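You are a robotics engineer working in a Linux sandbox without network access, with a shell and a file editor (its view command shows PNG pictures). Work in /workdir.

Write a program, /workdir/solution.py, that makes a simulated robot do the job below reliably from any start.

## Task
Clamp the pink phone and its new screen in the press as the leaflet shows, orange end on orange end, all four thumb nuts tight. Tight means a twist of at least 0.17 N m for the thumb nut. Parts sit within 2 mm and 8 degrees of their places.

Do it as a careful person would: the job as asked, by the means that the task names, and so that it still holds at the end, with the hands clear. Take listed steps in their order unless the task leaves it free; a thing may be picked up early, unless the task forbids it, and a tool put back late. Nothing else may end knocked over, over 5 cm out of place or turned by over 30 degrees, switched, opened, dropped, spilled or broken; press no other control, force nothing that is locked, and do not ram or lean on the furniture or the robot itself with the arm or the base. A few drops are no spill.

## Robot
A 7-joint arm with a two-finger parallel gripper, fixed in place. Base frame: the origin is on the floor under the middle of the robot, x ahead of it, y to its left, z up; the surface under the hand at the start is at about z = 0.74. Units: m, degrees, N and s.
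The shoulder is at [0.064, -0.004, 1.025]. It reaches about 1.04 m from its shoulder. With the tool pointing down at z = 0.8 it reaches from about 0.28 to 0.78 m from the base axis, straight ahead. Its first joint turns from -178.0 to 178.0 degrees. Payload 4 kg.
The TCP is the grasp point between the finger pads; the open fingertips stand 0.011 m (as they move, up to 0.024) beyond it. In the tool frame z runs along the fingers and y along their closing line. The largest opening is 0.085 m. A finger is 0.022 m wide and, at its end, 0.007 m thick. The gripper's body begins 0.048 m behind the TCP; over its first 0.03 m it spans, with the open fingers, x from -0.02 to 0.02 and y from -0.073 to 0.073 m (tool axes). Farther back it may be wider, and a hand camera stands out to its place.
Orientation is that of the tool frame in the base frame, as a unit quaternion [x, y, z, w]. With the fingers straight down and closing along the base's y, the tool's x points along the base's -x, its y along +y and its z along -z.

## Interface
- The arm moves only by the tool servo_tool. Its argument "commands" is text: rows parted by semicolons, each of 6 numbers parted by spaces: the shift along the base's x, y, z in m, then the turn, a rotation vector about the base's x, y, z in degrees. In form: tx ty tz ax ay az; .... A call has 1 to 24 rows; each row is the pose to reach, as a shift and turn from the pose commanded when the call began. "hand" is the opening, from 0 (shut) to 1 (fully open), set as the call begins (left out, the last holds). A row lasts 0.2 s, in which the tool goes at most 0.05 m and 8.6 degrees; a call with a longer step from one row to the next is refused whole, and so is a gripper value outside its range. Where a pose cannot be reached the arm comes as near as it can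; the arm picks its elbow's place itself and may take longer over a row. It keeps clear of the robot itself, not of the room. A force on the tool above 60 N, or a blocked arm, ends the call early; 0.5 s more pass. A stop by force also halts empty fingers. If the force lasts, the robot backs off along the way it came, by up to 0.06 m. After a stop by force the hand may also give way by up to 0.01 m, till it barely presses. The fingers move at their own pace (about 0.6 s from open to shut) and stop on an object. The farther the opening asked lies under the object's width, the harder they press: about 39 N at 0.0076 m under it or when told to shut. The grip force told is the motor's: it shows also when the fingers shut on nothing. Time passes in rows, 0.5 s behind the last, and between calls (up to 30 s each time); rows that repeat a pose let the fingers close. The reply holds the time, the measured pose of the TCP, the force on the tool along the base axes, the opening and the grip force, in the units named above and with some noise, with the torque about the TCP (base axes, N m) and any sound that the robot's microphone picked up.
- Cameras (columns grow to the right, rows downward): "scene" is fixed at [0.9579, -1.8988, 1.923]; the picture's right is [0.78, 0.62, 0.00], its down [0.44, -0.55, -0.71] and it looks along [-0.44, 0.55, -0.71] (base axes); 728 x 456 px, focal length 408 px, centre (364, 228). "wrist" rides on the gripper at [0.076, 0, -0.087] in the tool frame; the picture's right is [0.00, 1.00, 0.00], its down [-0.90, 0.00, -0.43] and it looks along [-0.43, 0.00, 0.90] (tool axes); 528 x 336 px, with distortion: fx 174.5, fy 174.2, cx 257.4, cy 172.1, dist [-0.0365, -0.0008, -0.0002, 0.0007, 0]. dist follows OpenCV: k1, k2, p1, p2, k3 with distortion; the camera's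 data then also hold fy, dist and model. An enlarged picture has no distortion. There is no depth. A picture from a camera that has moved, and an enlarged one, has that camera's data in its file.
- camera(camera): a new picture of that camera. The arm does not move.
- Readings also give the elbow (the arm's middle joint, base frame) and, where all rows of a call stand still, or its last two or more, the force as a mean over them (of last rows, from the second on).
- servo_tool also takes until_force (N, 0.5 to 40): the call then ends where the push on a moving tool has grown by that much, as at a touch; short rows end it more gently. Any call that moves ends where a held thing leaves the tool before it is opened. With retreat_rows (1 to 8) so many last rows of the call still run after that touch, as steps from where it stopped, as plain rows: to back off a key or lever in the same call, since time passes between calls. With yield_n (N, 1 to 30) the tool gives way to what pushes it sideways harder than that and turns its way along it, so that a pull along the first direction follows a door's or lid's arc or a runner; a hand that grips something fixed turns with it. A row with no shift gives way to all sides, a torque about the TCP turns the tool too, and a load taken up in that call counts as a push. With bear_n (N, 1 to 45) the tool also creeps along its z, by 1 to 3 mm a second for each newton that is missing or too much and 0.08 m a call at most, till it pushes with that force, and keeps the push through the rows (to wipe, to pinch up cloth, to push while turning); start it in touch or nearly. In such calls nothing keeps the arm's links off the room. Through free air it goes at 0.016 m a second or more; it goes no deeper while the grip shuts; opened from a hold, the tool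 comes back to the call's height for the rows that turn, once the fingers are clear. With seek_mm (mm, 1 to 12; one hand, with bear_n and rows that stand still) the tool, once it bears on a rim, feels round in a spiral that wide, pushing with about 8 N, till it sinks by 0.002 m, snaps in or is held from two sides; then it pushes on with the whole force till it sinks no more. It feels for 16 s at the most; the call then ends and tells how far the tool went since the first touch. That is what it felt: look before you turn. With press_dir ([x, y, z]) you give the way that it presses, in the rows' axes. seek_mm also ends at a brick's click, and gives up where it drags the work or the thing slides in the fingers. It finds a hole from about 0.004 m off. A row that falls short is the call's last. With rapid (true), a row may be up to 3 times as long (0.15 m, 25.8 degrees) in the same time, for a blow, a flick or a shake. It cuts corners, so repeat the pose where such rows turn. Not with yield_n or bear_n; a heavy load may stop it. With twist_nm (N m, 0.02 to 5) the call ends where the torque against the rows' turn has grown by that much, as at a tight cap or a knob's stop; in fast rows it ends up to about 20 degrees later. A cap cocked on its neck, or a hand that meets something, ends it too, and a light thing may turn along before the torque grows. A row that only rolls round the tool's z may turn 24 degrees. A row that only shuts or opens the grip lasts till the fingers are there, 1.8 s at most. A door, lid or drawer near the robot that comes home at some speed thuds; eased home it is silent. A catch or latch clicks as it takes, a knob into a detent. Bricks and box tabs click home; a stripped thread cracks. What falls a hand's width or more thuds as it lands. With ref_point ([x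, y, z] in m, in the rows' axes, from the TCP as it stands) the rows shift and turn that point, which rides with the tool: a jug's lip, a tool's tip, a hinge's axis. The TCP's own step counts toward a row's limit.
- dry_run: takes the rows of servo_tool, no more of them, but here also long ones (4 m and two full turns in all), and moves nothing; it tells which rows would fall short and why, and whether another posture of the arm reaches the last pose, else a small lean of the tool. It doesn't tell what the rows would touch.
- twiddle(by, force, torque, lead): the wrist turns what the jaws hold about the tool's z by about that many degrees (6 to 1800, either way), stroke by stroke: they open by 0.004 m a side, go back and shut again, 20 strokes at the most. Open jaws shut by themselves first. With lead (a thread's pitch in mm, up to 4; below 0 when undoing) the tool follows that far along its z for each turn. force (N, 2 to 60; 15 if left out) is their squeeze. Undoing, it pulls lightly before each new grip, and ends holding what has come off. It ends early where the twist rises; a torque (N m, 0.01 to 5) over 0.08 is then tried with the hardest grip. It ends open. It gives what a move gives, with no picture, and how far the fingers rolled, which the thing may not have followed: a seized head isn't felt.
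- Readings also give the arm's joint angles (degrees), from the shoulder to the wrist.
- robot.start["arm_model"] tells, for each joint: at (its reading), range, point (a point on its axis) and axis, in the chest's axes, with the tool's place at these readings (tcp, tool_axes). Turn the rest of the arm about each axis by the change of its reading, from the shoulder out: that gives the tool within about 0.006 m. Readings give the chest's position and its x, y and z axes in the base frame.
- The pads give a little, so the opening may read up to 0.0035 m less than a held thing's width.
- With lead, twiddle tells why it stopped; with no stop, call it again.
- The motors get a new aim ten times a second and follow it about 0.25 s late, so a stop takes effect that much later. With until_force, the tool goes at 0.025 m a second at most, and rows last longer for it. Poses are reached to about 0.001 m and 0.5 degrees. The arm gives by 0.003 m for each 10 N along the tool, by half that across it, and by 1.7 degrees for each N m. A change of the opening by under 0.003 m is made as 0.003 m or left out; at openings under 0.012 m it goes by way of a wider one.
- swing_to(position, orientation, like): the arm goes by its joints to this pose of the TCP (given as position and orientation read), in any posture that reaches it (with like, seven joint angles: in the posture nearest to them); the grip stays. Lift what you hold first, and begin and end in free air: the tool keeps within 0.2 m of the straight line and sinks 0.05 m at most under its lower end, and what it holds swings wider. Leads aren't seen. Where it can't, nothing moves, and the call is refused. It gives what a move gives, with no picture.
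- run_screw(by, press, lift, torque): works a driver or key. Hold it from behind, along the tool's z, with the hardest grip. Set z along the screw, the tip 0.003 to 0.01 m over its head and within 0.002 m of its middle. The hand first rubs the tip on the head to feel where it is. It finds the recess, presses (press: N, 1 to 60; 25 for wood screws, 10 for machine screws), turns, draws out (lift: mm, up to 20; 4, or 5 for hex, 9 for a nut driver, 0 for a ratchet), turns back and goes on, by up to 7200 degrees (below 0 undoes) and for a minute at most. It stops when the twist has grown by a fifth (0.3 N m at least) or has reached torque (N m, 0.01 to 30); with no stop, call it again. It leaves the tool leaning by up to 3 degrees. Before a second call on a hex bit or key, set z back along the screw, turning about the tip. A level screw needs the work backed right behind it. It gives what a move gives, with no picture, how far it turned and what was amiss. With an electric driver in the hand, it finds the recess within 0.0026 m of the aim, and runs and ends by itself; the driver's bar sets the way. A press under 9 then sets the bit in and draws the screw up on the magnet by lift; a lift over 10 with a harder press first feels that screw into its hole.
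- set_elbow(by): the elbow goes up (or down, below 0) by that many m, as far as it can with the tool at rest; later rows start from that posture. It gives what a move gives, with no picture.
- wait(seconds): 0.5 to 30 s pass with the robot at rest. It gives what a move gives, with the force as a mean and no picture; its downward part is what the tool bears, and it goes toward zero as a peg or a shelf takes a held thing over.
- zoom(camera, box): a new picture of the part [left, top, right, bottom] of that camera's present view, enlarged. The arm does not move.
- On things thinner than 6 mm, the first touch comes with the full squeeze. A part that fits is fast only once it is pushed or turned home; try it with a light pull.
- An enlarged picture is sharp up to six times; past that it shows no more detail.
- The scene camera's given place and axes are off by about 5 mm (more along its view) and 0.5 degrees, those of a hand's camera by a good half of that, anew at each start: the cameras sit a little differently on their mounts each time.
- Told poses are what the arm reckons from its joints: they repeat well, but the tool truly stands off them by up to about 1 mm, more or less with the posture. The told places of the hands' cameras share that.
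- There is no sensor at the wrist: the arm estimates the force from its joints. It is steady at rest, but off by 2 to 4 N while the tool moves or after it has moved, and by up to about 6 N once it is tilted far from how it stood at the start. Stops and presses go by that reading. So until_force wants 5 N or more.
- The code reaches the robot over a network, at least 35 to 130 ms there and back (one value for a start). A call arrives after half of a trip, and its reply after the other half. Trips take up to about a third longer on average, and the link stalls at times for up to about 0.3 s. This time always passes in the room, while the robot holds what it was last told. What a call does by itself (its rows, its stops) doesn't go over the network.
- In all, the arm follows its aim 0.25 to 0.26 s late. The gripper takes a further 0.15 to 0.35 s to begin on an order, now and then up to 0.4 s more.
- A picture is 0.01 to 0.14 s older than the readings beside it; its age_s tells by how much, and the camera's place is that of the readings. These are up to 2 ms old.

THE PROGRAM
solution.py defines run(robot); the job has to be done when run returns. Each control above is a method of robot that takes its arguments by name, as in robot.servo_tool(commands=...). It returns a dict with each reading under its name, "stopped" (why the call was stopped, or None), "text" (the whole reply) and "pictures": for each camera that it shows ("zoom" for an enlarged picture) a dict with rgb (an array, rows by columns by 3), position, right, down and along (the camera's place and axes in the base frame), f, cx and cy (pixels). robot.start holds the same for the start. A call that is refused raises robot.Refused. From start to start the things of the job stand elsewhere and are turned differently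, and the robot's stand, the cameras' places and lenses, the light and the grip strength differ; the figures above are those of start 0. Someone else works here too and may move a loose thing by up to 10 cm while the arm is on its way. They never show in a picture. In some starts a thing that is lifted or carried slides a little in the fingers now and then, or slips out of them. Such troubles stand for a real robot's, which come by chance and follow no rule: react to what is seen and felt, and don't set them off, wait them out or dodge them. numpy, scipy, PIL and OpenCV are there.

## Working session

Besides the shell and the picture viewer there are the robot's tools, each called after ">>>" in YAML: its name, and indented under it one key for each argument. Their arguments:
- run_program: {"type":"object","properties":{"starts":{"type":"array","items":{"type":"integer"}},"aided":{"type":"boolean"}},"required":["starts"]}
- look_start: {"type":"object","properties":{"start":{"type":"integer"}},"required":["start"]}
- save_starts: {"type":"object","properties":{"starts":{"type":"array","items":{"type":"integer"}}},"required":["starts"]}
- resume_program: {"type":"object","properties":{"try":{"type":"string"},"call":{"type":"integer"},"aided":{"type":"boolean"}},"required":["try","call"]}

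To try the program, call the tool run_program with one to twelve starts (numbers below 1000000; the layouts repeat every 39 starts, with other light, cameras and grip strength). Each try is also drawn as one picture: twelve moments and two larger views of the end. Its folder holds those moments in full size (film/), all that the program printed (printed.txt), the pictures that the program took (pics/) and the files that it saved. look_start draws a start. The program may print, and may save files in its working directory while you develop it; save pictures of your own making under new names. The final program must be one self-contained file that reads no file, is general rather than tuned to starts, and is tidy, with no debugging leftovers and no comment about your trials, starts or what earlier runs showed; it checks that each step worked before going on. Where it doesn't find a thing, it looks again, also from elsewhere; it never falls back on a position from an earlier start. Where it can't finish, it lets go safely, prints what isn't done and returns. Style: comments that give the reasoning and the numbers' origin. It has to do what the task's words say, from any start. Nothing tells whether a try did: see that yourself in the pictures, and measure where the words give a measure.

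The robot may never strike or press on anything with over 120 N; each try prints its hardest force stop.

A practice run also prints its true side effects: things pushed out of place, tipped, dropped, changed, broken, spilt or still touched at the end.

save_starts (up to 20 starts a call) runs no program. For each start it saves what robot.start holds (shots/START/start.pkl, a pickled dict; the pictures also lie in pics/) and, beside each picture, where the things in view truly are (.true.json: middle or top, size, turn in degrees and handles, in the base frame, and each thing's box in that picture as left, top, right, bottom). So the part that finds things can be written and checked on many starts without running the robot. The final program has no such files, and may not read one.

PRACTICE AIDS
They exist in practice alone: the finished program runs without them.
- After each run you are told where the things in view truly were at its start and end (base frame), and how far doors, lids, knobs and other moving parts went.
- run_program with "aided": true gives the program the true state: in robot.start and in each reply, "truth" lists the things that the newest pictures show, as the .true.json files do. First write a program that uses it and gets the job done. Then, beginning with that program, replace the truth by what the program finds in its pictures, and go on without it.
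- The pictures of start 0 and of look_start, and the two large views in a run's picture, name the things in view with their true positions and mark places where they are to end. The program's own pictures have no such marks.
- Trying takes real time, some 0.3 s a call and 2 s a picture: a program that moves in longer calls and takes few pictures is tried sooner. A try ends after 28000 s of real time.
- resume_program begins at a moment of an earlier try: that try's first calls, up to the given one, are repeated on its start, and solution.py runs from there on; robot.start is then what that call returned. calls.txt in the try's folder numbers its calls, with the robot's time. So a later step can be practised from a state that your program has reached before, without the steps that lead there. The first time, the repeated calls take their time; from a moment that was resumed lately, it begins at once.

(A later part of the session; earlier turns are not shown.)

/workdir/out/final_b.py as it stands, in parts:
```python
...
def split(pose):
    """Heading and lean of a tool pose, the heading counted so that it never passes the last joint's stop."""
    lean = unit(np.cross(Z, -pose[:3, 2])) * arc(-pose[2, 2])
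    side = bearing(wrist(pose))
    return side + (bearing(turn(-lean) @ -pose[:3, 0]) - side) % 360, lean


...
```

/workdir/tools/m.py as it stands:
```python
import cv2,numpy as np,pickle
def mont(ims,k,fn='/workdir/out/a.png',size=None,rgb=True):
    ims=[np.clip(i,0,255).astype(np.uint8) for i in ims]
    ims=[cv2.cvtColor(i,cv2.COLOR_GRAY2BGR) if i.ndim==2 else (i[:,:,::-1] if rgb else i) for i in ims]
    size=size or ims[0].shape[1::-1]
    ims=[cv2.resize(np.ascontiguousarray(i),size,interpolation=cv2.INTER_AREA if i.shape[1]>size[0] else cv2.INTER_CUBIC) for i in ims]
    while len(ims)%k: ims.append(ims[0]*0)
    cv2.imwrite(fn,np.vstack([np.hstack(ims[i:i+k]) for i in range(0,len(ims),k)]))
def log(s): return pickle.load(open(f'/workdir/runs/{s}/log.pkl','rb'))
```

```bash
cd /workdir; cat src/g_job.py
```

```text
# ---------------------------------------------------------------- the job
# The leaflet's steps in its order. Heights are those of the undersides over the base: the pad,
# then each layer on the last. The orange ends point along x; the nuts go on crosswise.

STEPS = (
    [Seat(BLOCK, 64.9 * x, 31.9 * y, 0, 90 * k, guided=9.6) for k, (x, y) in enumerate(CORNERS)],
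    [Seat(PHONE, 0, 0, 5, 0, guided=14)],
    [Seat(SCREEN, 0, 0, 12, 0, guided=7)],
    [Seat(PLATE, 0, 0, 14.6, 0, guided=4.4)],
    [Seat(BAR, x, 0, 24.7, 90, guided=24.7) for x in (-36, 36)],
    [Seat(BUFFER, *stud, 32.7, 0, guided=16.7) for stud in STUDS],
    *([Seat(NUT, *STUDS[k], 43, 0, guided=6.4)] for k in (0, 2, 1, 3)))
SEATS = [seat for step in STEPS for seat in step]
TABLE = 740.  # roughly; the press is then felt for
TWIST = .34  # N m: twice the 0.17 asked for, as the wrist only estimates it, to some 0.05
THREAD = 4.  # a nut is down after 5 to 6 turns, so not before this many


class Job:
    def __init__(self, robot):
        self.arm, self.bench = Arm(robot), None
        self.held, self.grasp = None, None  # the kind in the fingers, and the tool's pose in that part's frame
        self.strays = []  # (place, tumbled): a part has left this place and is to be looked for round it
        self.doubted = []  # places where a close look has not borne out a sighting

    def missing(self):
        return [seat for seat in SEATS if not self.bench or seat not in self.bench.seated]

    # ---- getting about

    def travel(self, goal, opening=None):
        arm, options = self.arm, {}
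        points = hand_points(round(max(arm.opening, opening or 0)))
        if self.held:
            points = np.vstack([points, carry(inverse(self.grasp), self.held.skin)])
        arm.unroll()
        if arm.wound_up():
            post = lookout(np.clip(bearing(wrist(arm.pose)), -15, 60))
            with suppress(Mishap):  # it may well fall short sideways; only the height matters for a swing
                arm.move(*self.bench.route(arm.pose, frame(arm.pose[:3, :3], post[:3, 3]), points))
            if arm.pose[2, 3] > post[2, 3] - 30:
                arm.swing(post)
        way = self.bench.route(arm.pose, goal, points)
        if opening is not None:  # the fingers move only once they are clear of what they have let go
            arm.move(way.pop(0))
            options['hand'] = opening / FULL_OPENING
        try:
            arm.move(*way, **options)
        except Stopped:
            if not self.held or arm.squeeze > 5:  # no slip, so something unseen may be in the way
                self.bench.floor = min(self.bench.floor + 25, 400)
            raise
        arm.raise_elbow()

    def look(self, point, half):
        view = self.arm.look(point, half)
        for leaflet in self.bench.leaflets_seen:
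            view.hide(leaflet_corners(*leaflet))
        return view

    def visit(self, point, distance, slant, half, heading=None, opening=None):
        self.travel(self.bench.vantage(point, distance, slant, self.arm.pose, heading), opening)
        return self.look(point, half)

    # ---- finding the work

    def find_press(self):
        """Looks about from high over the bench and the leaflets, ahead of the robot and to its sides."""
        arm = self.arm
        for side in (25, 60, -15, -55):
            with suppress(arm.robot.Refused):
                arm.swing(lookout(side))
                for lean in (10, 35):
                    arm.move(lookout(side, lean))
                    press = spot_press(arm.look((arm.pose @ MOUNT @ flat(z=400))[:3, 3], 400), TABLE)
                    if press is not None:
                        self.bench = Bench(press)
                        return
        raise Mishap('the press is not in sight')

    def measure_press(self):
        """Fixes the press's pose and the camera's error together, from five sides and a touch on its pad."""
        arm, bench = self.arm, self.bench
        with bench.raised(250):  # where the leaflets stand is known only roughly as yet
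            view = self.visit(bench.press[:3, 3], 330, 12, 150, bearing(bench.press[:3, 0]) + 270)
        press = spot_press(view, bench.table)
        if press is None:
            raise Mishap('the press is not where it seemed')
        bench.press, yaw = press, bearing(press[:3, 0])
        grey = np.median(view.read(view.rgb, carry(press, grid(span(90, 6), (-75, -55, 55, 75)))), axis=0)
        arm.lens.white = (grey / grey.mean()).astype(np.float32)
        # Two distances and slants tell an error of the camera's place from one of its axes.
        views = [self.visit(press[:3, 3], *((280, -5) if way % 90 else (200, 20)), 85, yaw + way)
                 for way in range(180, 361, 45)]
        arm.align(views)
        press = search_about(views[2], press, 12, 4)[0]
        pad = frame(attitude(yaw + 360), press[:3, 3] + (PAD_HEIGHT + fingertip(0)) * Z)
        self.travel(shifted(pad, 25 * Z), opening=0)
        if arm.feel(shifted(pad, -20 * Z), force=6, pace=2) < 2:
            raise Mishap('the pad was not felt')
        arm.move(shifted(arm.pose, 6 * Z))
        arm.feel(shifted(arm.pose, -9 * Z), force=6, pace=.5)
        press[2, 3] = arm.pose[2, 3] - fingertip(0) - PAD_HEIGHT + .35  # the soft pad gives by that much
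        found = fit(views, PRESS, press, (10, 10, .1, .3, .3, 3), (6, 5, 4, 3, 2, 1.5, 1, 1, .7, .7), calibrate=True)
        if found.support < .45:
            arm.lens.error = np.eye(4)
            raise Mishap('the press does not match its pictures')
        bench.press = flat(*found.pose[:3, 3], bearing(found.pose[:3, 0]))

    def tour(self, tiles, half):
        """Pictures of the bench round these places in the press's frame."""
        press = self.bench.press
        return [self.visit(carry(press, (*tile, -BASE_HEIGHT)), 380, 12, half, bearing(press[:3, 0]) + 270, opening=40)
                for tile in tiles]

    def survey(self):
        """Takes stock of the bench round the press; the last picture looks past the right edge of its leaflet."""
        bench = self.bench
        views = self.tour([(-170, 60), (-170, -125), (60, -125), (60, 60), (280, -125), (280, 60), (330, 230)], 150)
        if not bench.leaflets_seen:
            leaflets = spot_leaflets(views, bench.press)
            bench.leaflets_seen = leaflets
            bench.leaflets = leaflets or bench.leaflets
            for view in views:
                for leaflet in leaflets:
                    view.hide(leaflet_corners(*leaflet))
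        bench.mats = np.vstack([spot_mats(view, bench.table) for view in views])
        bench.loose = []
        self.take_stock(views, {seat.kind for seat in self.missing()}, tumbled=False)

    def take_stock(self, views, kinds, tumbled):
        """Adds what the views show of these kinds to the loose parts, the likeliest first."""
        bench = self.bench
        for kind in kinds:
            seen = []
            for view in views:
                view = view.without([carry(bench.press @ seat.pose, seat.kind.skin) for seat in bench.seated
                                     if seat.kind is kind or kind.long and seat.kind.long and not tumbled])
                if tumbled:
                    seen += spot_fallen(view, kind, bench.table, bench.built())
                else:
                    seen += spot(view, kind, bench.table)
            for likeness, pose in sorted(seen, key=lambda sighting: -sighting[0]):
                doubts = sum(norm((place - pose[:3, 3])[:2]) < 10 for place in self.doubted)
                new = all(norm((part.place - pose[:3, 3])[:2]) > .8 * kind.size[1] for part in bench.stock(kind))
                if new and likeness > (.55 if tumbled else .45) and doubts < 2 and bench.covers(pose[:3, 3]):
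                    bench.loose.append(Part(kind, pose, likeness - .2 * doubts, bool(tumbled or doubts)))
            # There are only so many of each: the rest are look-alikes.
            count = sum(seat.kind is kind for seat in self.missing())
            for part in sorted(bench.stock(kind), key=lambda part: -part.likeness)[count:]:
                bench.loose.remove(part)

    def choose(self, kind):
        """The next part of this kind. One that has strayed is looked for first, as it may be in the way."""
        bench = self.bench
        while self.strays:
            place, tumbled = self.strays.pop()
            self.take_stock([self.visit(np.r_[place[:2], bench.table], 330, 5, 150, opening=40)], [kind], tumbled)
        if not bench.stock(kind):
            self.survey()
        if not bench.stock(kind):  # further out, from other places, and lying any way up
            tiles = [(-190, 150), (-190, -40), (-60, -200), (170, -200), (60, -30), (380, -30), (280, 260)]
            self.take_stock(self.tour(tiles, 190), [kind], tumbled=True)
        if not bench.stock(kind):
            raise Mishap(f'no {kind.name} is in sight')
        return max(bench.stock(kind), key=lambda part: part.likeness + part.tumbled - .6 * len(part.missed))

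    # ---- taking a part

    def locate(self, part, views):
        """Fits the part to close pictures; it has strayed if the newest does not show it there."""
        kind, table = part.kind, self.bench.table
        others = self.bench.built() if part.tumbled else ()
        found = close_fit(views, kind, part.pose, part.tumbled, others)
        if (found.support < (.62 if len(views) == 1 else .5)
                or fit(views[-1:], kind.shape, found.pose, [.3] * 6, [.7], others).support < .45):
            self.bench.loose.remove(part)
            # A sighting that would lie inside the press is of something on top of it.
            on_press = PRESS.distance(carry(inverse(self.bench.press), part.place)) < 0
            self.strays.append((part.place, part.tumbled or on_press))
            self.doubted.append(part.place)
            raise Mishap(f'the {kind.name} is not where it was')
        pose = found.pose
        if kind is BUFFER and pose[2, 2] < 0:  # it is the same either way up
            pose = pose @ frame(turn(180 * X))
        # What lies flat lies on a known level, which is surer than the pictures' depth.
        levels = table + kind.size[2] / 2 + np.array([0, BOARD_HEIGHT] + [RISER_HEIGHT] * kind.long)
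        level = levels[np.abs(levels - pose[2, 3]).argmin()]
        if arc(pose[2, 2]) < (10 if len(views) == 1 else 3.5) and abs(level - pose[2, 3]) < 2.6:
            pose = flat(*pose[:2, 3], level, bearing(pose[:3, 0]))
            pose = fit(views, kind.shape, pose, (2, 2, .01, .01, .01, 2), (1.5, 1, .7, .5)).pose
        part.pose = pose

    def drag(self, part):
        """Gets a part out of an awkward place: the pads stick better than the bench, so a light press moves it."""
        arm = self.arm
        tool, shift = self.bench.dragging(part, self.visit(part.place, 330, 5, 150))
        self.travel(tool @ flat(z=-HOVER), opening=0)
        arm.feel(tool @ flat(z=10), force=5, slow=28)
        if part.teetering():  # pushed at its top, it falls on a flat side
            top = arm.pose
            arm.move(shifted(top, 6 * Z), shifted(top, 6 * Z - 1.4 * shift))
            arm.feel(shifted(top, -4 * Z - 1.4 * shift), force=5)
            arm.feel(shifted(arm.pose, 2 * shift), force=6, pace=2)
        else:
            arm.follow(line(arm.pose, shifted(arm.pose, shift), 4), bear_n=5, press_dir=[0, 0, -1])
        arm.move(arm.pose @ flat(z=-30))
        self.bench.loose.remove(part)
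        self.strays.append((part.place + shift, part.tumbled))

    def take(self, part, seats, above):
        """Plans the grasp with the view from above, looks again from where the hand will come down, and grips."""
        arm, bench, kind = self.arm, self.bench, part.kind
        width, views = kind.size[1], [above]
        for _ in range(4):
            tool, grasp = bench.grasping(part, seats, above, arm.pose)
            if tool is None or len(part.missed) > 2:
                self.drag(part)
                raise Mishap(f'the {kind.name} could not be gripped where it lay')
            settled = len(views) > 1 and norm(rotvec(tool[:3, :3] @ arm.pose[:3, :3].T)) < 20
            self.travel(tool @ flat(z=-HOVER))
            if settled:
                break
            views[1:] = [self.look(part.place, kind.shape.radius + 12)]
            self.locate(part, views)
        if not self.pinch(part, tool):
            arm.grip(width + PLAY)
            arm.move(tool @ flat(z=-HOVER))
            part.missed.append(tool)
            part.tumbled = True
            raise Mishap(f'the fingers missed the {kind.name}')
        bench.loose.remove(part)
        if kind.long and abs(part.place[2] - kind.size[2] / 2 - bench.table - RISER_HEIGHT) < .5:
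            bench.risers.append((kind.riser, part.pose @ flat(z=-kind.size[2] / 2)))
        error = (inverse(tool) @ arm.pose)[:3, 3]
        self.held, self.grasp = kind, grasp @ flat(error[0], 0, error[2])

    def pinch(self, part, tool):
        """Comes down along the tool's axis and shuts the fingers; tells whether they hold the part."""
        arm, kind = self.arm, part.kind
        width, height = kind.size[1:]
        tight = width - 4  # 4 mm under the width presses with some 19 N
        short = arm.feel(tool, force=8, slow=height + 5, pace=2)
        if kind is SCREEN and part.place[2] < self.bench.table + BOARD_HEIGHT + height:
            # Off its riser it is so thin that the pads ride over it unless their tips bear on the ground.
            arm.feel(shifted(tool, -5 * Z), force=5, pace=.5)
            arm.follow([arm.pose] * 8, hand=tight / FULL_OPENING, bear_n=6)
        elif short < height - kind.bite - 4:
            if short > 1:  # a fingertip has met something, but enough of the part is left above it
                arm.move(arm.pose @ flat(z=-1.5))
            arm.grip(tight)
            if 2 < arm.squeeze < 10:  # the fingers are on it, but have stopped before they press
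                arm.grip(tight - 3)
            if kind is NUT and norm(carry(inverse(self.bench.press), part.place)[:2] - STUDS).min() < 10:
                self.unscrew()  # it can be that near a stud's axis only by being on it
        return arm.squeeze > 8 and abs(arm.opening - width) < 3.5

    def check_grasp(self):
        """Measures how the part lies in the fingers: it may have slid along the pads or swung between them."""
        arm, shape = self.arm, self.held.shape
        expected, axes = arm.pose @ inverse(self.grasp), arm.pose[:3, :3]
        view = arm.look(expected[:3, 3], shape.radius + 8)
        kept = fit([view], shape, expected, (1.5, .5, .3, .5, 1, 1), (1.5, 1, .7, .5), axes=axes)
        swung = [frame(turn(swing * axes[:, 1]) @ expected[:3, :3], expected[:3, 3])
                 for swing in span(45, 2.5 if self.held.long else 5)]
        shifts = grid(span(12, 1), [0], range(-4, 13)) @ axes.T
        guesses = [expected] + search(view, shape, [expected], shifts, 1) + search(view, shape, swung, shifts, 1)
        slid = max((fit([view], shape, guess, (2, .5, 2, 2, 4, 1), (1.5, 1, .7, .5), axes=axes) for guess in guesses),
                   key=lambda found: found.score)
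        # A faint edge may make a wrong pose seem a little better; a true slide shows the more, the longer it is.
        slide = norm(carry(slid.pose, self.held.skin) - carry(kept.pose, self.held.skin)).max()
        found = slid if slid.support > kept.support + np.clip(.02 * slide, .03, .15) else kept
        if found.support < .4:
            raise Mishap(f'the {self.held.name} cannot be made out in the fingers')
        self.grasp = inverse(found.pose) @ arm.pose

    def let_go(self):
        kind, self.held = self.held, None
        self.arm.grip(kind.size[1] + PLAY)

    def put_down(self):
        arm, bench, kind = self.arm, self.bench, self.held
        pose = bench.resting(kind, self.grasp, arm.pose)
        tool = pose @ self.grasp
        self.travel(shifted(tool, 20 * Z))
        arm.feel(shifted(tool, -8 * Z), force=6)
        self.let_go()
        arm.move(arm.pose @ flat(z=-30))
        bench.loose.append(Part(kind, pose, tumbled=True))

    # ---- setting a part in

    def fit_press(self, views, near, doubt, reaches):
        others = [(shape, near @ inverse(self.bench.press) @ pose) for shape, pose in self.bench.built()[1:]]
        return fit(views, PRESS, near, doubt, reaches, others)

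    def look_past(self, view):
        """The view less what a held part hides."""
        return view.without([carry(self.arm.pose @ inverse(self.grasp), self.held.skin)]) if self.held else view

    def check_press(self, seat):
        """Finds the press anew from the posture that is to set the part in, as the arm's error depends on it."""
        bench = self.bench
        view = self.look_past(self.look((bench.press @ seat.pose)[:3, 3] * .6 + bench.press[:3, 3] * .4, 80))
        found = self.fit_press([view], bench.press, (1, 1, .2, .01, .01, .3), (2, 1.2, .8, .7))
        if found.support > .35:
            return found.pose
        here = self.arm.pose
        if self.press_has_moved():  # grey on grey may show that little, so it need not have
            raise Mishap('the press has been moved')
        self.travel(here)
        return bench.press

    def press_has_moved(self):
        """Finds it anew, as far round as someone may have moved it, with the hand higher than its studs."""
        bench, best = self.bench, Fit(None)
        with bench.raised(BASE_HEIGHT + STUD_TIP):
            views = [self.look_past(self.visit(bench.press[:3, 3], 300, -10, 170, bearing(bench.press[:3, 0]) + way))
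                     for way in (225, 315)]
        for view in views:
            for guess in search_about(view, bench.press, 110, 44):
                found = self.fit_press(views, guess, (5, 5, .01, .01, .01, 3), (4, 3, 2, 1.5, 1, 1))
                best = max(best, found, key=lambda found: found.score)
        if best.support < .45:
            raise Mishap('the press is not in sight')
        moved = abs(carry(best.pose, 80 * np.eye(3)) - carry(bench.press, 80 * np.eye(3))).max() > 1.5
        if moved:
            bench.press = best.pose
        return moved

    def deliver(self, seats):
        """Sets the held part on one of the seats and returns which."""
        arm, bench = self.arm, self.bench
        for _ in range(3):
            _, seat, tool = bench.seating(seats, self.grasp, arm.pose)
            if seat is None:
                break
            self.travel(shifted(tool, (seat.guided + 12) * Z))
            self.check_grasp()
            press = self.check_press(seat)
            _, seat, tool = bench.seating([seat], self.grasp, arm.pose)
            if seat is None:
                break
            tool = press @ inverse(bench.press) @ tool
            if self.set_in(seat, tool):
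                return seat
            arm.move(shifted(tool, (seat.guided + 12) * Z))
        kind = self.held
        self.put_down()
        raise Mishap(f'the {kind.name} has to be taken anew')

    def set_in(self, seat, tool):
        """Lowers the part on its seat; tells whether it went in."""
        arm = self.arm
        arm.move(shifted(tool, (seat.guided + 8) * Z))
        beyond = shifted(tool, -1.5 * Z)
        short = arm.feel(beyond) - 1.5
        if seat.kind is NUT:  # it goes 1.5 mm onto the tip; if it seems too high, a pull tells whether it has caught
            return short < seat.guided + 1 or arm.feel(shifted(arm.pose, 8 * Z), force=7, pace=.6) > 2
        if short > seat.guided - 2.5:  # it stands on the rim
            arm.follow([arm.pose] * 2, bear_n=10, seek_mm=4)
            short = arm.pose[2, 3] - tool[2, 3]
        if 1.5 < short < seat.guided - 1:  # it is in but rubs: push on from where it has been led to
            arm.feel(shifted(arm.pose, -(short + 1.5) * Z), force=12)
            short = arm.pose[2, 3] - tool[2, 3]
        return short < .45 * seat.guided

    def tighten(self, seat):
        """Turns the nut between the fingers down its stud (1 mm pitch); tells whether the twist has risen.

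        A rise that comes too early is tried once more; if it holds, the look afterwards tells
        whether the nut is down or cocked.
        """
        arm, turns, rises = self.arm, 0, 0
        self.held = None
        # The tips end 1 mm above the wheel's lower edge, as each call follows the nut down by 2.5 mm.
        place = (self.bench.press @ seat.pose)[:3, 3] + (fingertip(NUT.size[1]) + .5) * Z
        for twist in (TWIST,) * 4 + (.7 * TWIST,) * 2:  # a weak grip may slip short of the full twist
            stopped = arm.note(arm.robot.twiddle(by=900, lead=1, torque=twist)) or ''
            turns += arm.reply['fingers rolled'] / 360
            slipped = re.search(r'at about ([\d.]+) N m', stopped)
            if 'rose to the torque' in stopped or slipped and float(slipped[1]) > .7 * TWIST:
                rises += 1
                if turns > THREAD or rises > 1:
                    return True
            elif 'nothing' in stopped:  # the nut has left the fingers
                break
            elif turns > 1.5 and arm.opening > NUT.size[1] + 4:
                arm.move(frame(attitude(split(arm.pose)[0]), place))
        return False

    def unscrew(self):
        """Takes off the nut between the fingers."""
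        for _ in range(3):
            self.arm.note(self.arm.robot.twiddle(by=-1200, lead=-1, force=40))
            if self.arm.squeeze > 5:
                return

    def sits(self, seat):
        """Looks whether the part lies on its seat; in doubt it looks from above too.

        A part that rests on a rim is 4 mm high or more at one end; pictures tell heights to 2 mm.
        """
        bench, kind, pose = self.bench, seat.kind, self.bench.press @ seat.pose
        views = [self.look(pose[:3, 3], kind.shape.radius + 12)]
        for needed in (.68, .6):
            found = fit(views, kind.shape, pose, (.5, .5, 2, 1, 1, 1), (2, 1.2, .7, .7), bench.built())
            off = carry(found.pose, kind.skin) - carry(pose, kind.skin)
            if found.support > needed and abs(off[:, 2]).max() < 2.6 and norm(off.mean(0)[:2]) < 2:
                return True
            if len(views) == 1:
                views.append(self.visit(pose[:3, 3], 200, 15, kind.shape.radius + 12))
        return False

    def mount(self, seats):
        """Brings a part to one of the seats. After a mishap it goes on from how things then stand."""
        arm, bench, kind = self.arm, self.bench, seats[0].kind
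        if self.held and arm.squeeze < 5:
            print(f'The {kind.name} has slipped out.')
            self.strays.append(((arm.pose @ inverse(self.grasp))[:3, 3], True))
            self.let_go()
        if not self.held:
            part = self.choose(kind)
            above = self.visit(part.place, 200, 0, max(45, kind.shape.radius + 15), opening=kind.size[1] + PLAY)
            self.locate(part, [above])
            for seat in seats:  # it may have fallen into place
                if kind is not NUT and norm(part.place - (bench.press @ seat.pose)[:3, 3]) < 3 and self.sits(seat):
                    return bench.book(part, seat)
            self.take(part, seats, above)
        seat = self.deliver(seats)
        part = Part(kind, bench.press @ seat.pose, tumbled=True)
        bench.loose.append(part)  # till it is seen on its seat
        fast = kind is not NUT or self.tighten(seat)
        if self.held:
            self.let_go()
        self.persist(arm.move, shifted(arm.pose, 45 * Z))
        if not (fast and self.persist(self.sits, seat)):
            moved = self.press_has_moved()  # it stands loose on the bench, so the hand may have shifted it
            part.pose = bench.press @ seat.pose
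            if not (fast and moved and self.persist(self.sits, seat)):
                raise Mishap(f'the {kind.name} is not on its seat' if fast else 'the thumb nut has not come tight')
        return bench.book(part, seat)

    # ---- the whole

    def persist(self, action, *arguments, tries=3):
        for _ in range(tries):
            try:
                return action(*arguments)
            except (Mishap, self.arm.robot.Refused, ValueError) as mishap:  # the last: a picture with nothing to fit
                print(f'A step has failed: {mishap}.')
        raise Unfinished(f'a step has failed {tries} times')

    def get_bearings(self):
        self.find_press()
        self.measure_press()

    def work(self):
        self.persist(self.get_bearings)
        self.persist(self.survey)
        for step in STEPS:
            for _ in step:
                self.persist(self.mount, [seat for seat in step if seat in self.missing()], tries=12)

    def leave(self):
        """Puts down what is held and takes the hand clear."""
        if self.held and self.arm.squeeze > 5:
            self.put_down()
        if self.bench:
            self.arm.move(shifted(self.arm.pose, 60 * Z))


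def run(robot):
    job = Job(robot)
    try:
        job.work()
    except Exception as trouble:  # whatever it is, the hand still has to let go and leave
        print(f'Not done, as {trouble}:', ', '.join(seat.kind.name for seat in job.missing()))
    with suppress(Unfinished):
        job.persist(job.leave)
```

```bash
cd /workdir; ls runs/049_start219/ runs/049_start219/pics | head -130 | tr '\n' ' '; cat tools/pics.py; cat tools/ends.py
```

```text
runs/049_start219/: calls.txt film film.png pics printed.txt solution.py  runs/049_start219/pics: 000_scene.json 000_scene.png 000_wrist.json 000_wrist.png 004_zoom.json 004_zoom.png 006_zoom.json 006_zoom.png 009_zoom.json 009_zoom.png 011_zoom.json 011_zoom.png 014_zoom.json 014_zoom.png 016_zoom.json 016_zoom.png 020_zoom.json 020_zoom.png 031_zoom.json 031_zoom.png 034_zoom.json 034_zoom.png 038_zoom.json 038_zoom.png 041_zoom.json 041_zoom.png 045_zoom.json 045_zoom.png 048_zoom.json 048_zoom.png 052_zoom.json 052_zoom.png 056_zoom.json 056_zoom.png 060_zoom.json 060_zoom.png 066_zoom.json 066_zoom.png 067_zoom.json 067_zoom.png 074_zoom.json 074_zoom.png 077_zoom.json 077_zoom.png 080_zoom.json 080_zoom.png 082_zoom.json 082_zoom.png 089_zoom.json 089_zoom.png 090_zoom.json 090_zoom.png 096_zoom.json 096_zoom.png 099_zoom.json 099_zoom.png 101_zoom.json 101_zoom.png 108_zoom.json 108_zoom.png 109_zoom.json 109_zoom.png 114_zoom.json 114_zoom.png 118_zoom.json 118_zoom.png 120_zoom.json 120_zoom.png 126_zoom.json 126_zoom.png 127_zoom.json 127_zoom.png 133_zoom.json 133_zoom.png 136_zoom.json 136_zoom.png 138_zoom.json 138_zoom.png 144_zoom.json 144_zoom.png 145_zoom.json 145_zoom.png 152_zoom.json 152_zoom.png 155_zoom.json 155_zoom.png 157_zoom.json 157_zoom.png 163_zoom.json 163_zoom.png 164_zoom.json 164_zoom.png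 169_zoom.json 169_zoom.png 173_zoom.json 173_zoom.png 175_zoom.json 175_zoom.png 181_zoom.json 181_zoom.png 182_zoom.json 182_zoom.png 187_zoom.json 187_zoom.png 190_zoom.json 190_zoom.png 192_zoom.json 192_zoom.png 198_zoom.json 198_zoom.png 199_zoom.json 199_zoom.png 205_zoom.json 205_zoom.png 208_zoom.json 208_zoom.png 210_zoom.json 210_zoom.png 216_zoom.json 216_zoom.png 217_zoom.json """pics.py RUN K... [RUN K...]: the zoom pictures at or before these calls -> out/a.png"""
import sys; sys.path.insert(0,'/workdir/tools')
from m import *
ims=[]
for a in sys.argv[1:]:
    if '_' in a: L=log(a); continue
    k=int(a)
    while L[k][0]!='zoom': k-=1
    im=cv2.resize(L[k][2]['pictures']['zoom']['rgb'],(400,255),interpolation=cv2.INTER_AREA); cv2.putText(im,str(k),(4,16),0,.5,(255,255,0),1); ims.append(im)
mont(ims,min(len(ims),3))
"""ends.py RUN: the end view of each try's film (cropped), and its last own picture"""
import sys,glob
from PIL import Image,ImageDraw
ds=sorted(glob.glob(f'/workdir/runs/{sys.argv[1]}_start*'))
W,H=400,255; S=Image.new('RGB',(W*4,H*((len(ds)+3)//4)))
for i,d in enumerate(ds):
    f=sorted(glob.glob(d+'/pics/*.png'),key=lambda p:int(p.split('/')[-1].split('_')[0]))[-1]
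    im=Image.open(f).convert('RGB').resize((W,H)); ImageDraw.Draw(im).text((4,4),d.split('start')[-1],fill='yellow'); S.paste(im,(i%4*W,i//4*H))
S.save('/workdir/out/ends.png')
```

```bash
cd /workdir; cat src/f_bench.py
```

```text
# ---------------------------------------------------------------- planning
# Every choice is the cheapest of many poses. A cost of 1 is as bad as one degree of lean of the tool.

PLAY = 9.  # the fingers come down and let go this much wider than the part
HOVER = 55.  # how far back along its axis the tool stands for the last look before a grasp
DRAG = 80.  # how far a part is dragged that cannot be gripped where it lies
# In the press's frame: the shelf unit that stands off the bench's front left corner, with room to spare.
SHELF = Shape([(-600, -470, 0, 300, 300, 2000, 0)])
LEAN = 56.  # the most that the tool leans: beyond it the wrist comes too near the bench
RESTAGE = 70.  # the cost of having to put a part down and take it anew: more than any lean


class Part:
    def __init__(self, kind, pose, likeness=1., tumbled=False):
        self.kind, self.pose, self.likeness, self.tumbled = kind, pose, likeness, tumbled
        self.missed = []  # the tool's poses at grasps that have failed

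    @property
    def place(self):
        return self.pose[:3, 3]

    def teetering(self):
        """Whether it stands so that no pad can get at its lower side: a bar on edge, a block on its notch."""
        return abs(self.pose[2, 1]) > .8 if self.kind is BAR else self.kind is BLOCK and self.pose[2, :2].min() > .5


class Seat:
    """Where a part belongs on the press, and over how many mm of its way down it is guided."""

    def __init__(self, kind, x, y, bottom, yaw, guided):
        self.kind, self.pose, self.guided = kind, flat(x, y, bottom + kind.size[2] / 2, yaw), guided


def cheapest(costs, *extras):
    """The least of costs[k] plus extra(k) for all extras, and its k (None if all are infinite).

    The extras are dear, so they are worked out only as long as k can still win by 1 or more.
    """
    least, choice = np.inf, None
    for k in np.argsort(costs):
        total = costs[k]
        if total >= least - 1:
            break
        for extra in extras:
            total += extra(k) if total < least else 0
        if total < least:
            least, choice = total, k
    return least, choice


def closeness(gap):
    """A cost for passing something by this gap: slight from 6 mm on, as places are good to 1 or 2 mm."""
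    return 60 * np.exp(-gap / 2) if gap > .5 else np.inf


def approach_strain(tools):
    return np.maximum(strain(tools), strain(tools @ flat(z=-HOVER)))


@lru_cache(None)
def hand_points(opening):
    fingers = finger_shape(opening).boxes
    return np.vstack([Shape(fingers[[0, 1, 2, 4, 5, 6]]).skin(6), Shape(fingers[[3, 7]]).skin(15), HAND_BODY])


@lru_cache(None)
def grasps(kind):
    """Ways to take a part: the tool's poses in its frame as it comes, the same once it holds, and their costs.

    The pads always close on its sides, never on top and bottom. A hand that comes rolled squares up
    a block as it shuts, and a long part about half way; a round one needs no roll.
    """
    depth, width = kind.size[2] / 2 - kind.bite, kind.size[1]
    pitches, lifts = np.r_[-15:35:5, 40:341:10], np.arange(0, depth + 1.6, 2)
    if kind.long:
        angles, offsets = grid((0, 180), span(40, 5), span(12, 4)), grid(np.r_[span(40, 8), -52, 52], (0, 1.5, 3))
    elif kind.spin:
        angles, offsets = grid(range(0, 360, 90), pitches, span(16, 8)), grid(span(5, 5), lifts)
    else:
        angles, offsets = grid(range(0, 360, 10), pitches), grid(span(4, 4), lifts)
    angles, (shift, lift, _) = np.repeat(angles, len(offsets), 0), np.tile(offsets, (len(angles), 1)).T
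    along = Rotation.from_euler('z', angles[:, :1], degrees=True).apply(X)
    # A small part that lies on its side is as high as it is wide, and the tips go deeper by that.
    deeper = (not kind.long) * (width - kind.size[2]) / 2 * np.sin(np.radians(angles[:, 1])) ** 2
    back = fingertip(width) - depth - deeper + lift
    coming, squared = np.tile(np.eye(4), (2, len(angles), 1, 1))
    for poses, rolled in ((coming, 1), (squared, kind.long / 2)):
        poses[:, :3, :3] = Rotation.from_euler('ZYX', angles * (1, 1, rolled), degrees=True).as_matrix() @ DOWN
        poses[:, :3, 3] = shift[:, None] * along - back[:, None] * poses[:, :3, 2]
    # The share of each side's height that its pad covers: a rolled hand has one pad ride high.
    middle, half = kind.shape.boxes[0, [2, 5]]
    flanks = (np.cross(Z, along)[:, None, None] * np.array([-width / 2, width / 2])[:, None, None]
              + (middle + half * np.linspace(-.95, .95, 20))[:, None] * Z
              + (kind.long * shift[:, None] * along - coming[:, :3, 3])[:, None, None]) @ coming[:, None, :3, :3]
    cover = ((abs(flanks[..., 0]) < 11) & (flanks[..., 2] < fingertip(width))).mean(2).min(1)
    costs = arc(-squared[:, 2, 2]) + 3 * abs(angles[:, 2]) + abs(shift) / (2 if kind.long else .5) + 2 * lift
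    return coming, squared, np.where(cover * 2 * half > min(4, half), costs + 40 * (1 - cover), np.inf)


def stances(kind, grasp):
    """The ways in which a held part can be put down, turned about the closing line, as its poses over the ground."""
    tilts = (0, -30, 30) if kind.long else (0, -90, 90, 180)
    ways = [frame(turn(tilt * unit(grasp[:3, 1] * (1, 1, 0)))) for tilt in tilts]
    ways = [shifted(way, -Z * carry(way, kind.skin)[:, 2].min()) for way in ways]
    return [way for way in ways if arc(-(way @ grasp)[2, 2]) < LEAN and carry(way @ grasp, HAND_BODY)[:, 2].min() > 15]


class Bench:
    """What is known to lie where, and the poses and ways that keep the hand clear of it."""

    def __init__(self, press):
        self.press, self.loose, self.seated = press, [], []
        # Till they are seen, leaflets are taken to stand all along the back, nearer than any can.
        self.leaflets = [(900, press @ flat(0, 135, -BASE_HEIGHT))]
        self.leaflets_seen = []
        self.mats = np.empty((0, 3))  # plain, free places on the green boards
        self.risers = []  # (shape, pose) of those whose parts have been taken away
        self.chance = np.random.default_rng(0)
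        self.floor = 36.  # the least height of a way: it clears a block that lies on a board

    @property
    def table(self):
        return self.press[2, 3] - BASE_HEIGHT

    @contextmanager
    def raised(self, by):
        """For a while, all ways go that much higher."""
        self.floor += by
        try:
            yield
        finally:
            self.floor -= by

    def covers(self, place):
        """Whether the place is on this job's stretch of the bench."""
        along, back, _ = carry(inverse(self.press), place)
        return -300 < along < 480 and -240 < back < 340

    def stock(self, kind):
        return [part for part in self.loose if part.kind is kind]

    def book(self, part, seat):
        self.loose.remove(part)
        self.seated.append(seat)

    def built(self):
        """The press and the parts on it, as (shape, pose)."""
        return [(PRESS, self.press)] + [(seat.kind.shape, self.press @ seat.pose) for seat in self.seated]

    def gap(self, points, but=None):
        """The least distance of the points from anything that stands on the bench (15 mm at most)."""
        solids = self.built() + self.risers + [(part.kind.shape, part.pose) for part in self.loose if part is not but]
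        points = np.reshape(points, (-1, 3))
        least = min(15., SHELF.distance(carry(inverse(self.press), points)).min())
        for half, foot in self.leaflets:
            shape, pose = leaflet_body(half, foot)
            least = min(least, shape.distance(carry(inverse(pose), points)).min() - 5)
        points = points[points[:, 2] < self.table + 100]
        for shape, pose in solids:
            near = points[norm(points - pose[:3, 3]) < shape.radius + least]
            if len(near):
                least = min(least, shape.distance(carry(inverse(pose), near)).min())
        return least

    def hand_cost(self, tool, opening, but=None):
        """The cost of how near the hand comes to things on its way along its axis to this pose."""
        points = hand_points(round(opening))
        return closeness(self.gap([carry(tool @ flat(z=-back), points) for back in (0, 20, HOVER)], but))

    def route(self, start, goal, points):
        """The lowest clear way for a hand with these points: up, across (round a leaflet if need be), down.

        It keeps low so that a part that slips out does not fall far.
        """
        back = self.press[:3, 1]
        for needed, rise, _ in grid((8, 3), (0, 16, 38, 64, 100, 160, 250)):
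            floor = self.table + self.floor + rise
            first, last = (shifted(end, Z * max(0, floor - carry(end, points)[:, 2].min())) for end in (start, goal))
            detour = [shifted(end, -back * max(0, (end[:3, 3] - self.press[:3, 3]) @ back)) for end in (first, last)]
            for corners in ([first, last], [first, *detour, last]):
                poses = [first] + [pose for ends in zip(corners, corners[1:]) for pose in line(*ends, 12)]
                gaps = (self.gap([carry(pose, points) for pose in poses[k:k + 6]]) for k in range(0, len(poses), 6))
                if norm(wrist(np.array(poses))).max() < UPPER_ARM + FOREARM - 1 and all(gap > needed for gap in gaps):
                    return corners + [goal]
        raise Mishap('no clear way')

    def vantage(self, point, distance, slant, now, heading=None):
        """A pose from which the camera sees the point `slant` degrees inward of the fingers' direction."""
        side = bearing(point - SHOULDER)
        outward = np.cross(turn(side * Z) @ X, Z)
        poses, costs = [], []
        for way in side + 180 + span(135, 15) if heading is None else [heading]:
            for lean in range(-20, 56, 5):
                rotation = attitude(way, lean * outward)
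                ray, roll = rotation @ turn(-slant * Y) @ Z, arc(-turn(way * Z)[:, 0] @ now[:3, 0])
                for farther in (1, 1.25, 1.5):
                    poses.append(frame(rotation, point - farther * distance * ray - rotation @ MOUNT[:3, 3]))
                    costs.append(arc(-ray[2]) + abs(lean) / 3 + 60 * (farther - 1) + roll / 20)

        def hidden(k):
            sight = np.linspace(point, (poses[k] @ MOUNT)[:3, 3], 30)
            return 40 * (self.gap(sight[sight[:, 2] > self.table + 75]) < 3)

        _, k = cheapest(costs + strain(np.array(poses)), hidden,
                        lambda k: closeness(self.gap(carry(poses[k], hand_points(60))) - 4))
        if k is None:
            raise Mishap('no place to look from')
        return poses[k]

    def seating(self, seats, grasp, now=None):
        """The best (cost, seat, tool pose) for a part that the tool holds at `grasp`, its pose in the part's frame."""
        kind = seats[0].kind
        if kind is NUT and (arc(-grasp[2, 2]) > 4 or norm((grasp @ flat(z=20))[:2, 3]) > 1.5):
            return np.inf, None, None  # it is to be turned about the tool's axis
        turns = [flat(yaw=yaw) for yaw in range(0, 360, kind.spin or 15)]
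        options = [(seat, self.press @ seat.pose @ way @ grasp) for seat in seats for way in turns]
        tools = np.array([tool for _, tool in options])
        lean = arc(-tools[:, 2, 2])
        costs = np.where(lean < 32, strain(tools), np.inf)
        if now is not None:
            costs += arc(tools[:, :3, 0] @ now[:3, 0]) / 10
        cost, k = cheapest(costs, lambda k: self.hand_cost(shifted(tools[k], 2.5 * Z), kind.size[1] + PLAY) / 4)
        return (cost, *options[k]) if k is not None else (cost, None, None)

    def grasping(self, part, seats, view, now):
        """The best way to take the part: the tool's pose, and its pose in the part's frame once it holds."""
        coming, squared, costs = grasps(part.kind)
        tools, width = part.pose @ coming, part.kind.size[1]
        lean = arc(-tools[:, 2, 2])
        costs = np.where(lean < LEAN, costs + lean / 4 + arc(tools[:, :3, 0] @ now[:3, 0]) / 30, np.inf)
        costs += approach_strain(tools)
        for missed in part.missed:
            unlike = (norm(tools[:, :3, 2] - missed[:3, 2]) + norm(np.cross(tools[:, :3, 1], missed[:3, 1]))
                      + norm(tools[:, :3, 3] - missed[:3, 3]) / 60)
            costs += 50 * np.exp(-unlike / .4)
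        tips = np.vstack([grid(span(12, 3), side * (gap / 2 + np.array([0, 4, 8.5])), [fingertip(gap)])
                          for side in (1, -1) for gap in (width + 3, width + PLAY)])
        clutter, known = view.clutter(carry(part.pose, part.kind.skin + 3 * unit(part.kind.skin))), {}

        def afterwards(k):
            key = (squared[k] if part.kind.spin else squared[k, 2]).round(3).tobytes()
            if key not in known:
                rounds = 1 + min([arc(way[2, 2]) / 90 for way in stances(part.kind, squared[k])], default=2)
                known[key] = min(self.seating(seats, squared[k])[0], rounds * RESTAGE)
            return known[key]

        def ground(k):
            """The tips should neither reach into the table or a board nor land where the picture is not plain."""
            points = carry(tools[k], tips)
            under = np.c_[points[:, :2], np.full(len(points), self.table + BOARD_HEIGHT)]
            depth = (self.table + BOARD_HEIGHT * view.read(view.colour('green'), under) - points[:, 2]).max()
            if carry(tools[k], HAND_BODY)[:, 2].min() < self.table + 15:
                return np.inf
            return 25 * max(0, depth + .8) + 60 * view.read(clutter, under).mean()

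        _, k = cheapest(costs, afterwards, ground, lambda k: self.hand_cost(tools[k], width + PLAY, part))
        return (None, None) if k is None else (tools[k], squared[k])

    def dragging(self, part, view):
        """How to drag a part into the open under the shut fingertips: the tool's pose and its shift."""
        skin = carry(part.pose, part.kind.skin)
        top = np.r_[part.place[:2], skin[norm((skin - part.place)[:, :2]) < 14, 2].max()]
        tips, tools = grid(span(11, 11), span(7.5, 7.5), [fingertip(0)]), []
        for heading, *lean in grid(range(0, 360, 15), span(45, 5), span(45, 5)):
            rotation = attitude(heading, np.r_[lean, 0])
            points = tips @ rotation.T
            tools.append(frame(rotation, top - points[points[:, 2] < points[:, 2].min() + 1].mean(0)))
        tools = np.array(tools)
        costs = arc(-tools[:, 2, 2]) + 100 * abs(tools[:, 2, 1]) + approach_strain(tools)
        _, k = cheapest(costs, lambda k: self.hand_cost(tools[k], 0, part))
        if k is None:
            raise Mishap(f'the {part.kind.name} is out of reach')
        tool, clutter = tools[k], view.clutter(skin + 3 * unit(skin - part.place))
        axis = part.pose[:3, 2] * (1, 1, 0)  # along it a round part does not roll
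        body, hand = skin[skin[:, 2] > skin[:, 2].min() + 2], carry(tool, hand_points(0))
        foot = skin[skin[:, 2] < skin[:, 2].min() + 3]
        beside = foot[:, 2].min() < self.table + BOARD_HEIGHT / 2

        def shoving(way):
            """The share of the way over which the part would push a loose board, by its edge or by a riser."""
            caught = beside * view.read(view.colour('green'), foot + way).any(1)
            for shape, pose in self.risers:
                caught |= shape.distance(carry(inverse(pose), body + way)).min(1) < -1.5
            return np.maximum.accumulate(caught).mean()

        def cost(shift):
            way = np.linspace(.2, 1, 5)[:, None, None] * shift
            room = part.place + shift + on_circle(part.kind.shape.radius + 25, 0)
            # If the part is blocked the tips only slide over it; what is tried then is left to chance, so as to vary.
            blocked = min(closeness(self.gap(body + way, part)), self.chance.uniform(100, 200))
            return (closeness(self.gap(hand + way, part)) + blocked + 5 * shoving(way) * norm(shift)
                    + strain(shifted(tool, shift)) - 2 * self.gap(room, part)
                    + 100 * view.read(clutter, skin + way).mean() - abs(shift @ axis) / 3
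                    + abs(norm((part.place + shift - SHOULDER)[:2]) - 550) / 4 - norm(shift) / 2)

        shifts = np.vstack([on_circle(DRAG, 0), on_circle(DRAG / 3, 0)])
        if part.teetering():
            shifts = np.outer((20, -20), unit(axis if part.kind is BAR else np.cross(Z, axis)))
        shift = min(shifts, key=cost)
        if cost(shift) == np.inf:
            raise Mishap(f'the {part.kind.name} is hemmed in')
        return tool, shift

    def resting(self, kind, grasp, now):
        """Where to put down a held part so that it can be taken better, as its pose.

        It goes on a riser of its width, else on a free place of a board: upright if the grasp allows
        it, else on its side, which is half way there.
        """
        places = [pose @ flat(yaw=yaw) for shape, pose in self.risers for yaw in (0, 180) if shape is kind.riser]
        risers, ways = len(places), stances(kind, grasp)
        places += [flat(*mat, yaw) for mat in self.mats[np.argsort(norm(self.mats - self.press[:3, 3]))[:400:8]]
                   for yaw in range(0, 360, 30)]
        poses = np.reshape([place @ way for place in places for way in ways], (-1, 4, 4))
        tools = poses @ grasp
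        room = on_circle(1, 0) * np.linspace(0, kind.shape.radius + 22, 4)[:, None, None]  # for the fingers too
        # The next grasp comes half way between the vertical and the part's axis, with the camera on either side.
        again = np.repeat(tools[None], 2, 0)
        again[..., :3, 2] = -unit(Z + poses[:, :3, 2])
        again[..., :3, 1] = unit(tools[:, :3, 1] * (1, 1, 0)) * np.reshape((1, -1), (2, 1, 1))
        again[..., :3, 0] = np.cross(again[..., :3, 1], again[..., :3, 2])
        again[..., :3, 3] = poses[:, :3, 3] - fingertip(kind.size[1]) * again[..., :3, 2]
        ease = approach_strain(again)
        costs = 2 * arc(poses[:, 2, 2]) + arc(-tools[:, 2, 2]) / 4 + norm(poses[:, :3, 3] - now[:3, 3]) / 50
        costs[risers * len(ways):] += RESTAGE

        def taken(pose):
            return carry(pose, kind.skin) + 5 * Z if kind.long else pose[:3, 3] + room

        _, k = cheapest(costs + strain(tools) + 5 * ease.min(0),
                        lambda k: closeness(self.gap(taken(poses[k]))),
                        lambda k: self.hand_cost(tools[k], kind.size[1] + PLAY),
                        lambda k: self.hand_cost(again[ease[:, k].argmin(), k], kind.size[1] + PLAY))
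        if k is None:
            raise Mishap(f'no place to put the {kind.name} down')
        return poses[k]
```

```bash
cd /workdir; ls runs/049_start219/pics | grep png | tr '\n' ' ' | sed 's/_zoom.png//g'; cat > tools/pp.py <<'E'
"""pp.py RUN_startN K...: the saved pictures with these numbers -> out/a.png"""
import sys,glob
from PIL import Image,ImageDraw
d=sys.argv[1]; ks=sys.argv[2:]
W,H=500,318; n=min(3,len(ks)); S=Image.new('RGB',(W*n,H*((len(ks)+n-1)//n)))
for i,k in enumerate(ks):
    f=glob.glob(f'/workdir/runs/{d}/pics/{int(k):03d}_*.png')[0]
    im=Image.open(f).convert('RGB').resize((W,H)); ImageDraw.Draw(im).text((4,4),k,fill='yellow'); S.paste(im,(i%n*W,i//n*H))
S.save('/workdir/out/a.png')
E
sed -n 1,60p runs/049_start219/calls.txt | head -8; grep -n zoom runs/049_start219/calls.txt | awk '{print $1}' | cut -d: -f2 | tr '\n' ' '
```

```text
000_scene.png 000_wrist.png 004 006 009 011 014 016 020 031 034 038 041 045 048 052 056 060 066 067 074 077 080 082 089 090 096 099 101 108 109 114 118 120 126 127 133 136 138 144 145 152 155 157 163 164 169 173 175 181 182 187 190 192 198 199 205 208 210 216 217 222 226 229 234 235 242 245 247 249 255 256 261 265 267 272 273 279 282 284 289 290 297 300 302 307 308 321 324 326 331 332 344 347 349 354 355 366 370 373 378 379 390 1 7.3 s swing_to
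2 8.2 s servo_tool
3 8.3 s zoom
4 10.9 s servo_tool
5 10.9 s zoom
6 14.8 s servo_tool
7 14.8 s zoom
8 17.2 s servo_tool
3 5 7 9 11 13 16 24 27 30 33 36 39 42 45 48 53 54 59 62 64 66 71 72 77 80 82 87 88 93 96 98 103 104 109 112 114 119 120 126 129 131 136 137 142 145 147 152 153 158 161 163 168 169 174 177 179 184 185 190 193 196 201 202 208 211 213 215 220 221 226 229 231 236 237 242 245 247 252 253 259 262 264 269 270 279 282 284 289 290 299 302 304 309 310 319 322 325 330 331 340 
```

```bash
cd /workdir; cat > tools/pp.py <<'E'
"""pp.py RUN_startN CALL...: the saved zoom pictures of these calls -> out/a.png"""
import sys,glob
from PIL import Image,ImageDraw
d='/workdir/runs/'+sys.argv[1]; ks=sys.argv[2:]
calls=[int(l.split()[0]) for l in open(d+'/calls.txt') if l.split()[-1]=='zoom']
pics=sorted(glob.glob(d+'/pics/*_zoom.png'),key=lambda p:int(p.split('/')[-1].split('_')[0]))
M=dict(zip(calls,pics))
W,H=500,318; n=min(3,len(ks)); S=Image.new('RGB',(W*n,H*((len(ks)+n-1)//n)))
for i,k in enumerate(ks):
    k=max(c for c in calls if c<=int(k))
    im=Image.open(M[k]).convert('RGB').resize((W,H)); ImageDraw.Draw(im).text((4,4),str(k),fill='yellow'); S.paste(im,(i%n*W,i//n*H))
S.save('/workdir/out/a.png')
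E
python3 tools/pp.py 049_start219 202 208 221 226 237 242 252 253 259 269 270 279
```

```text
(no output)
```

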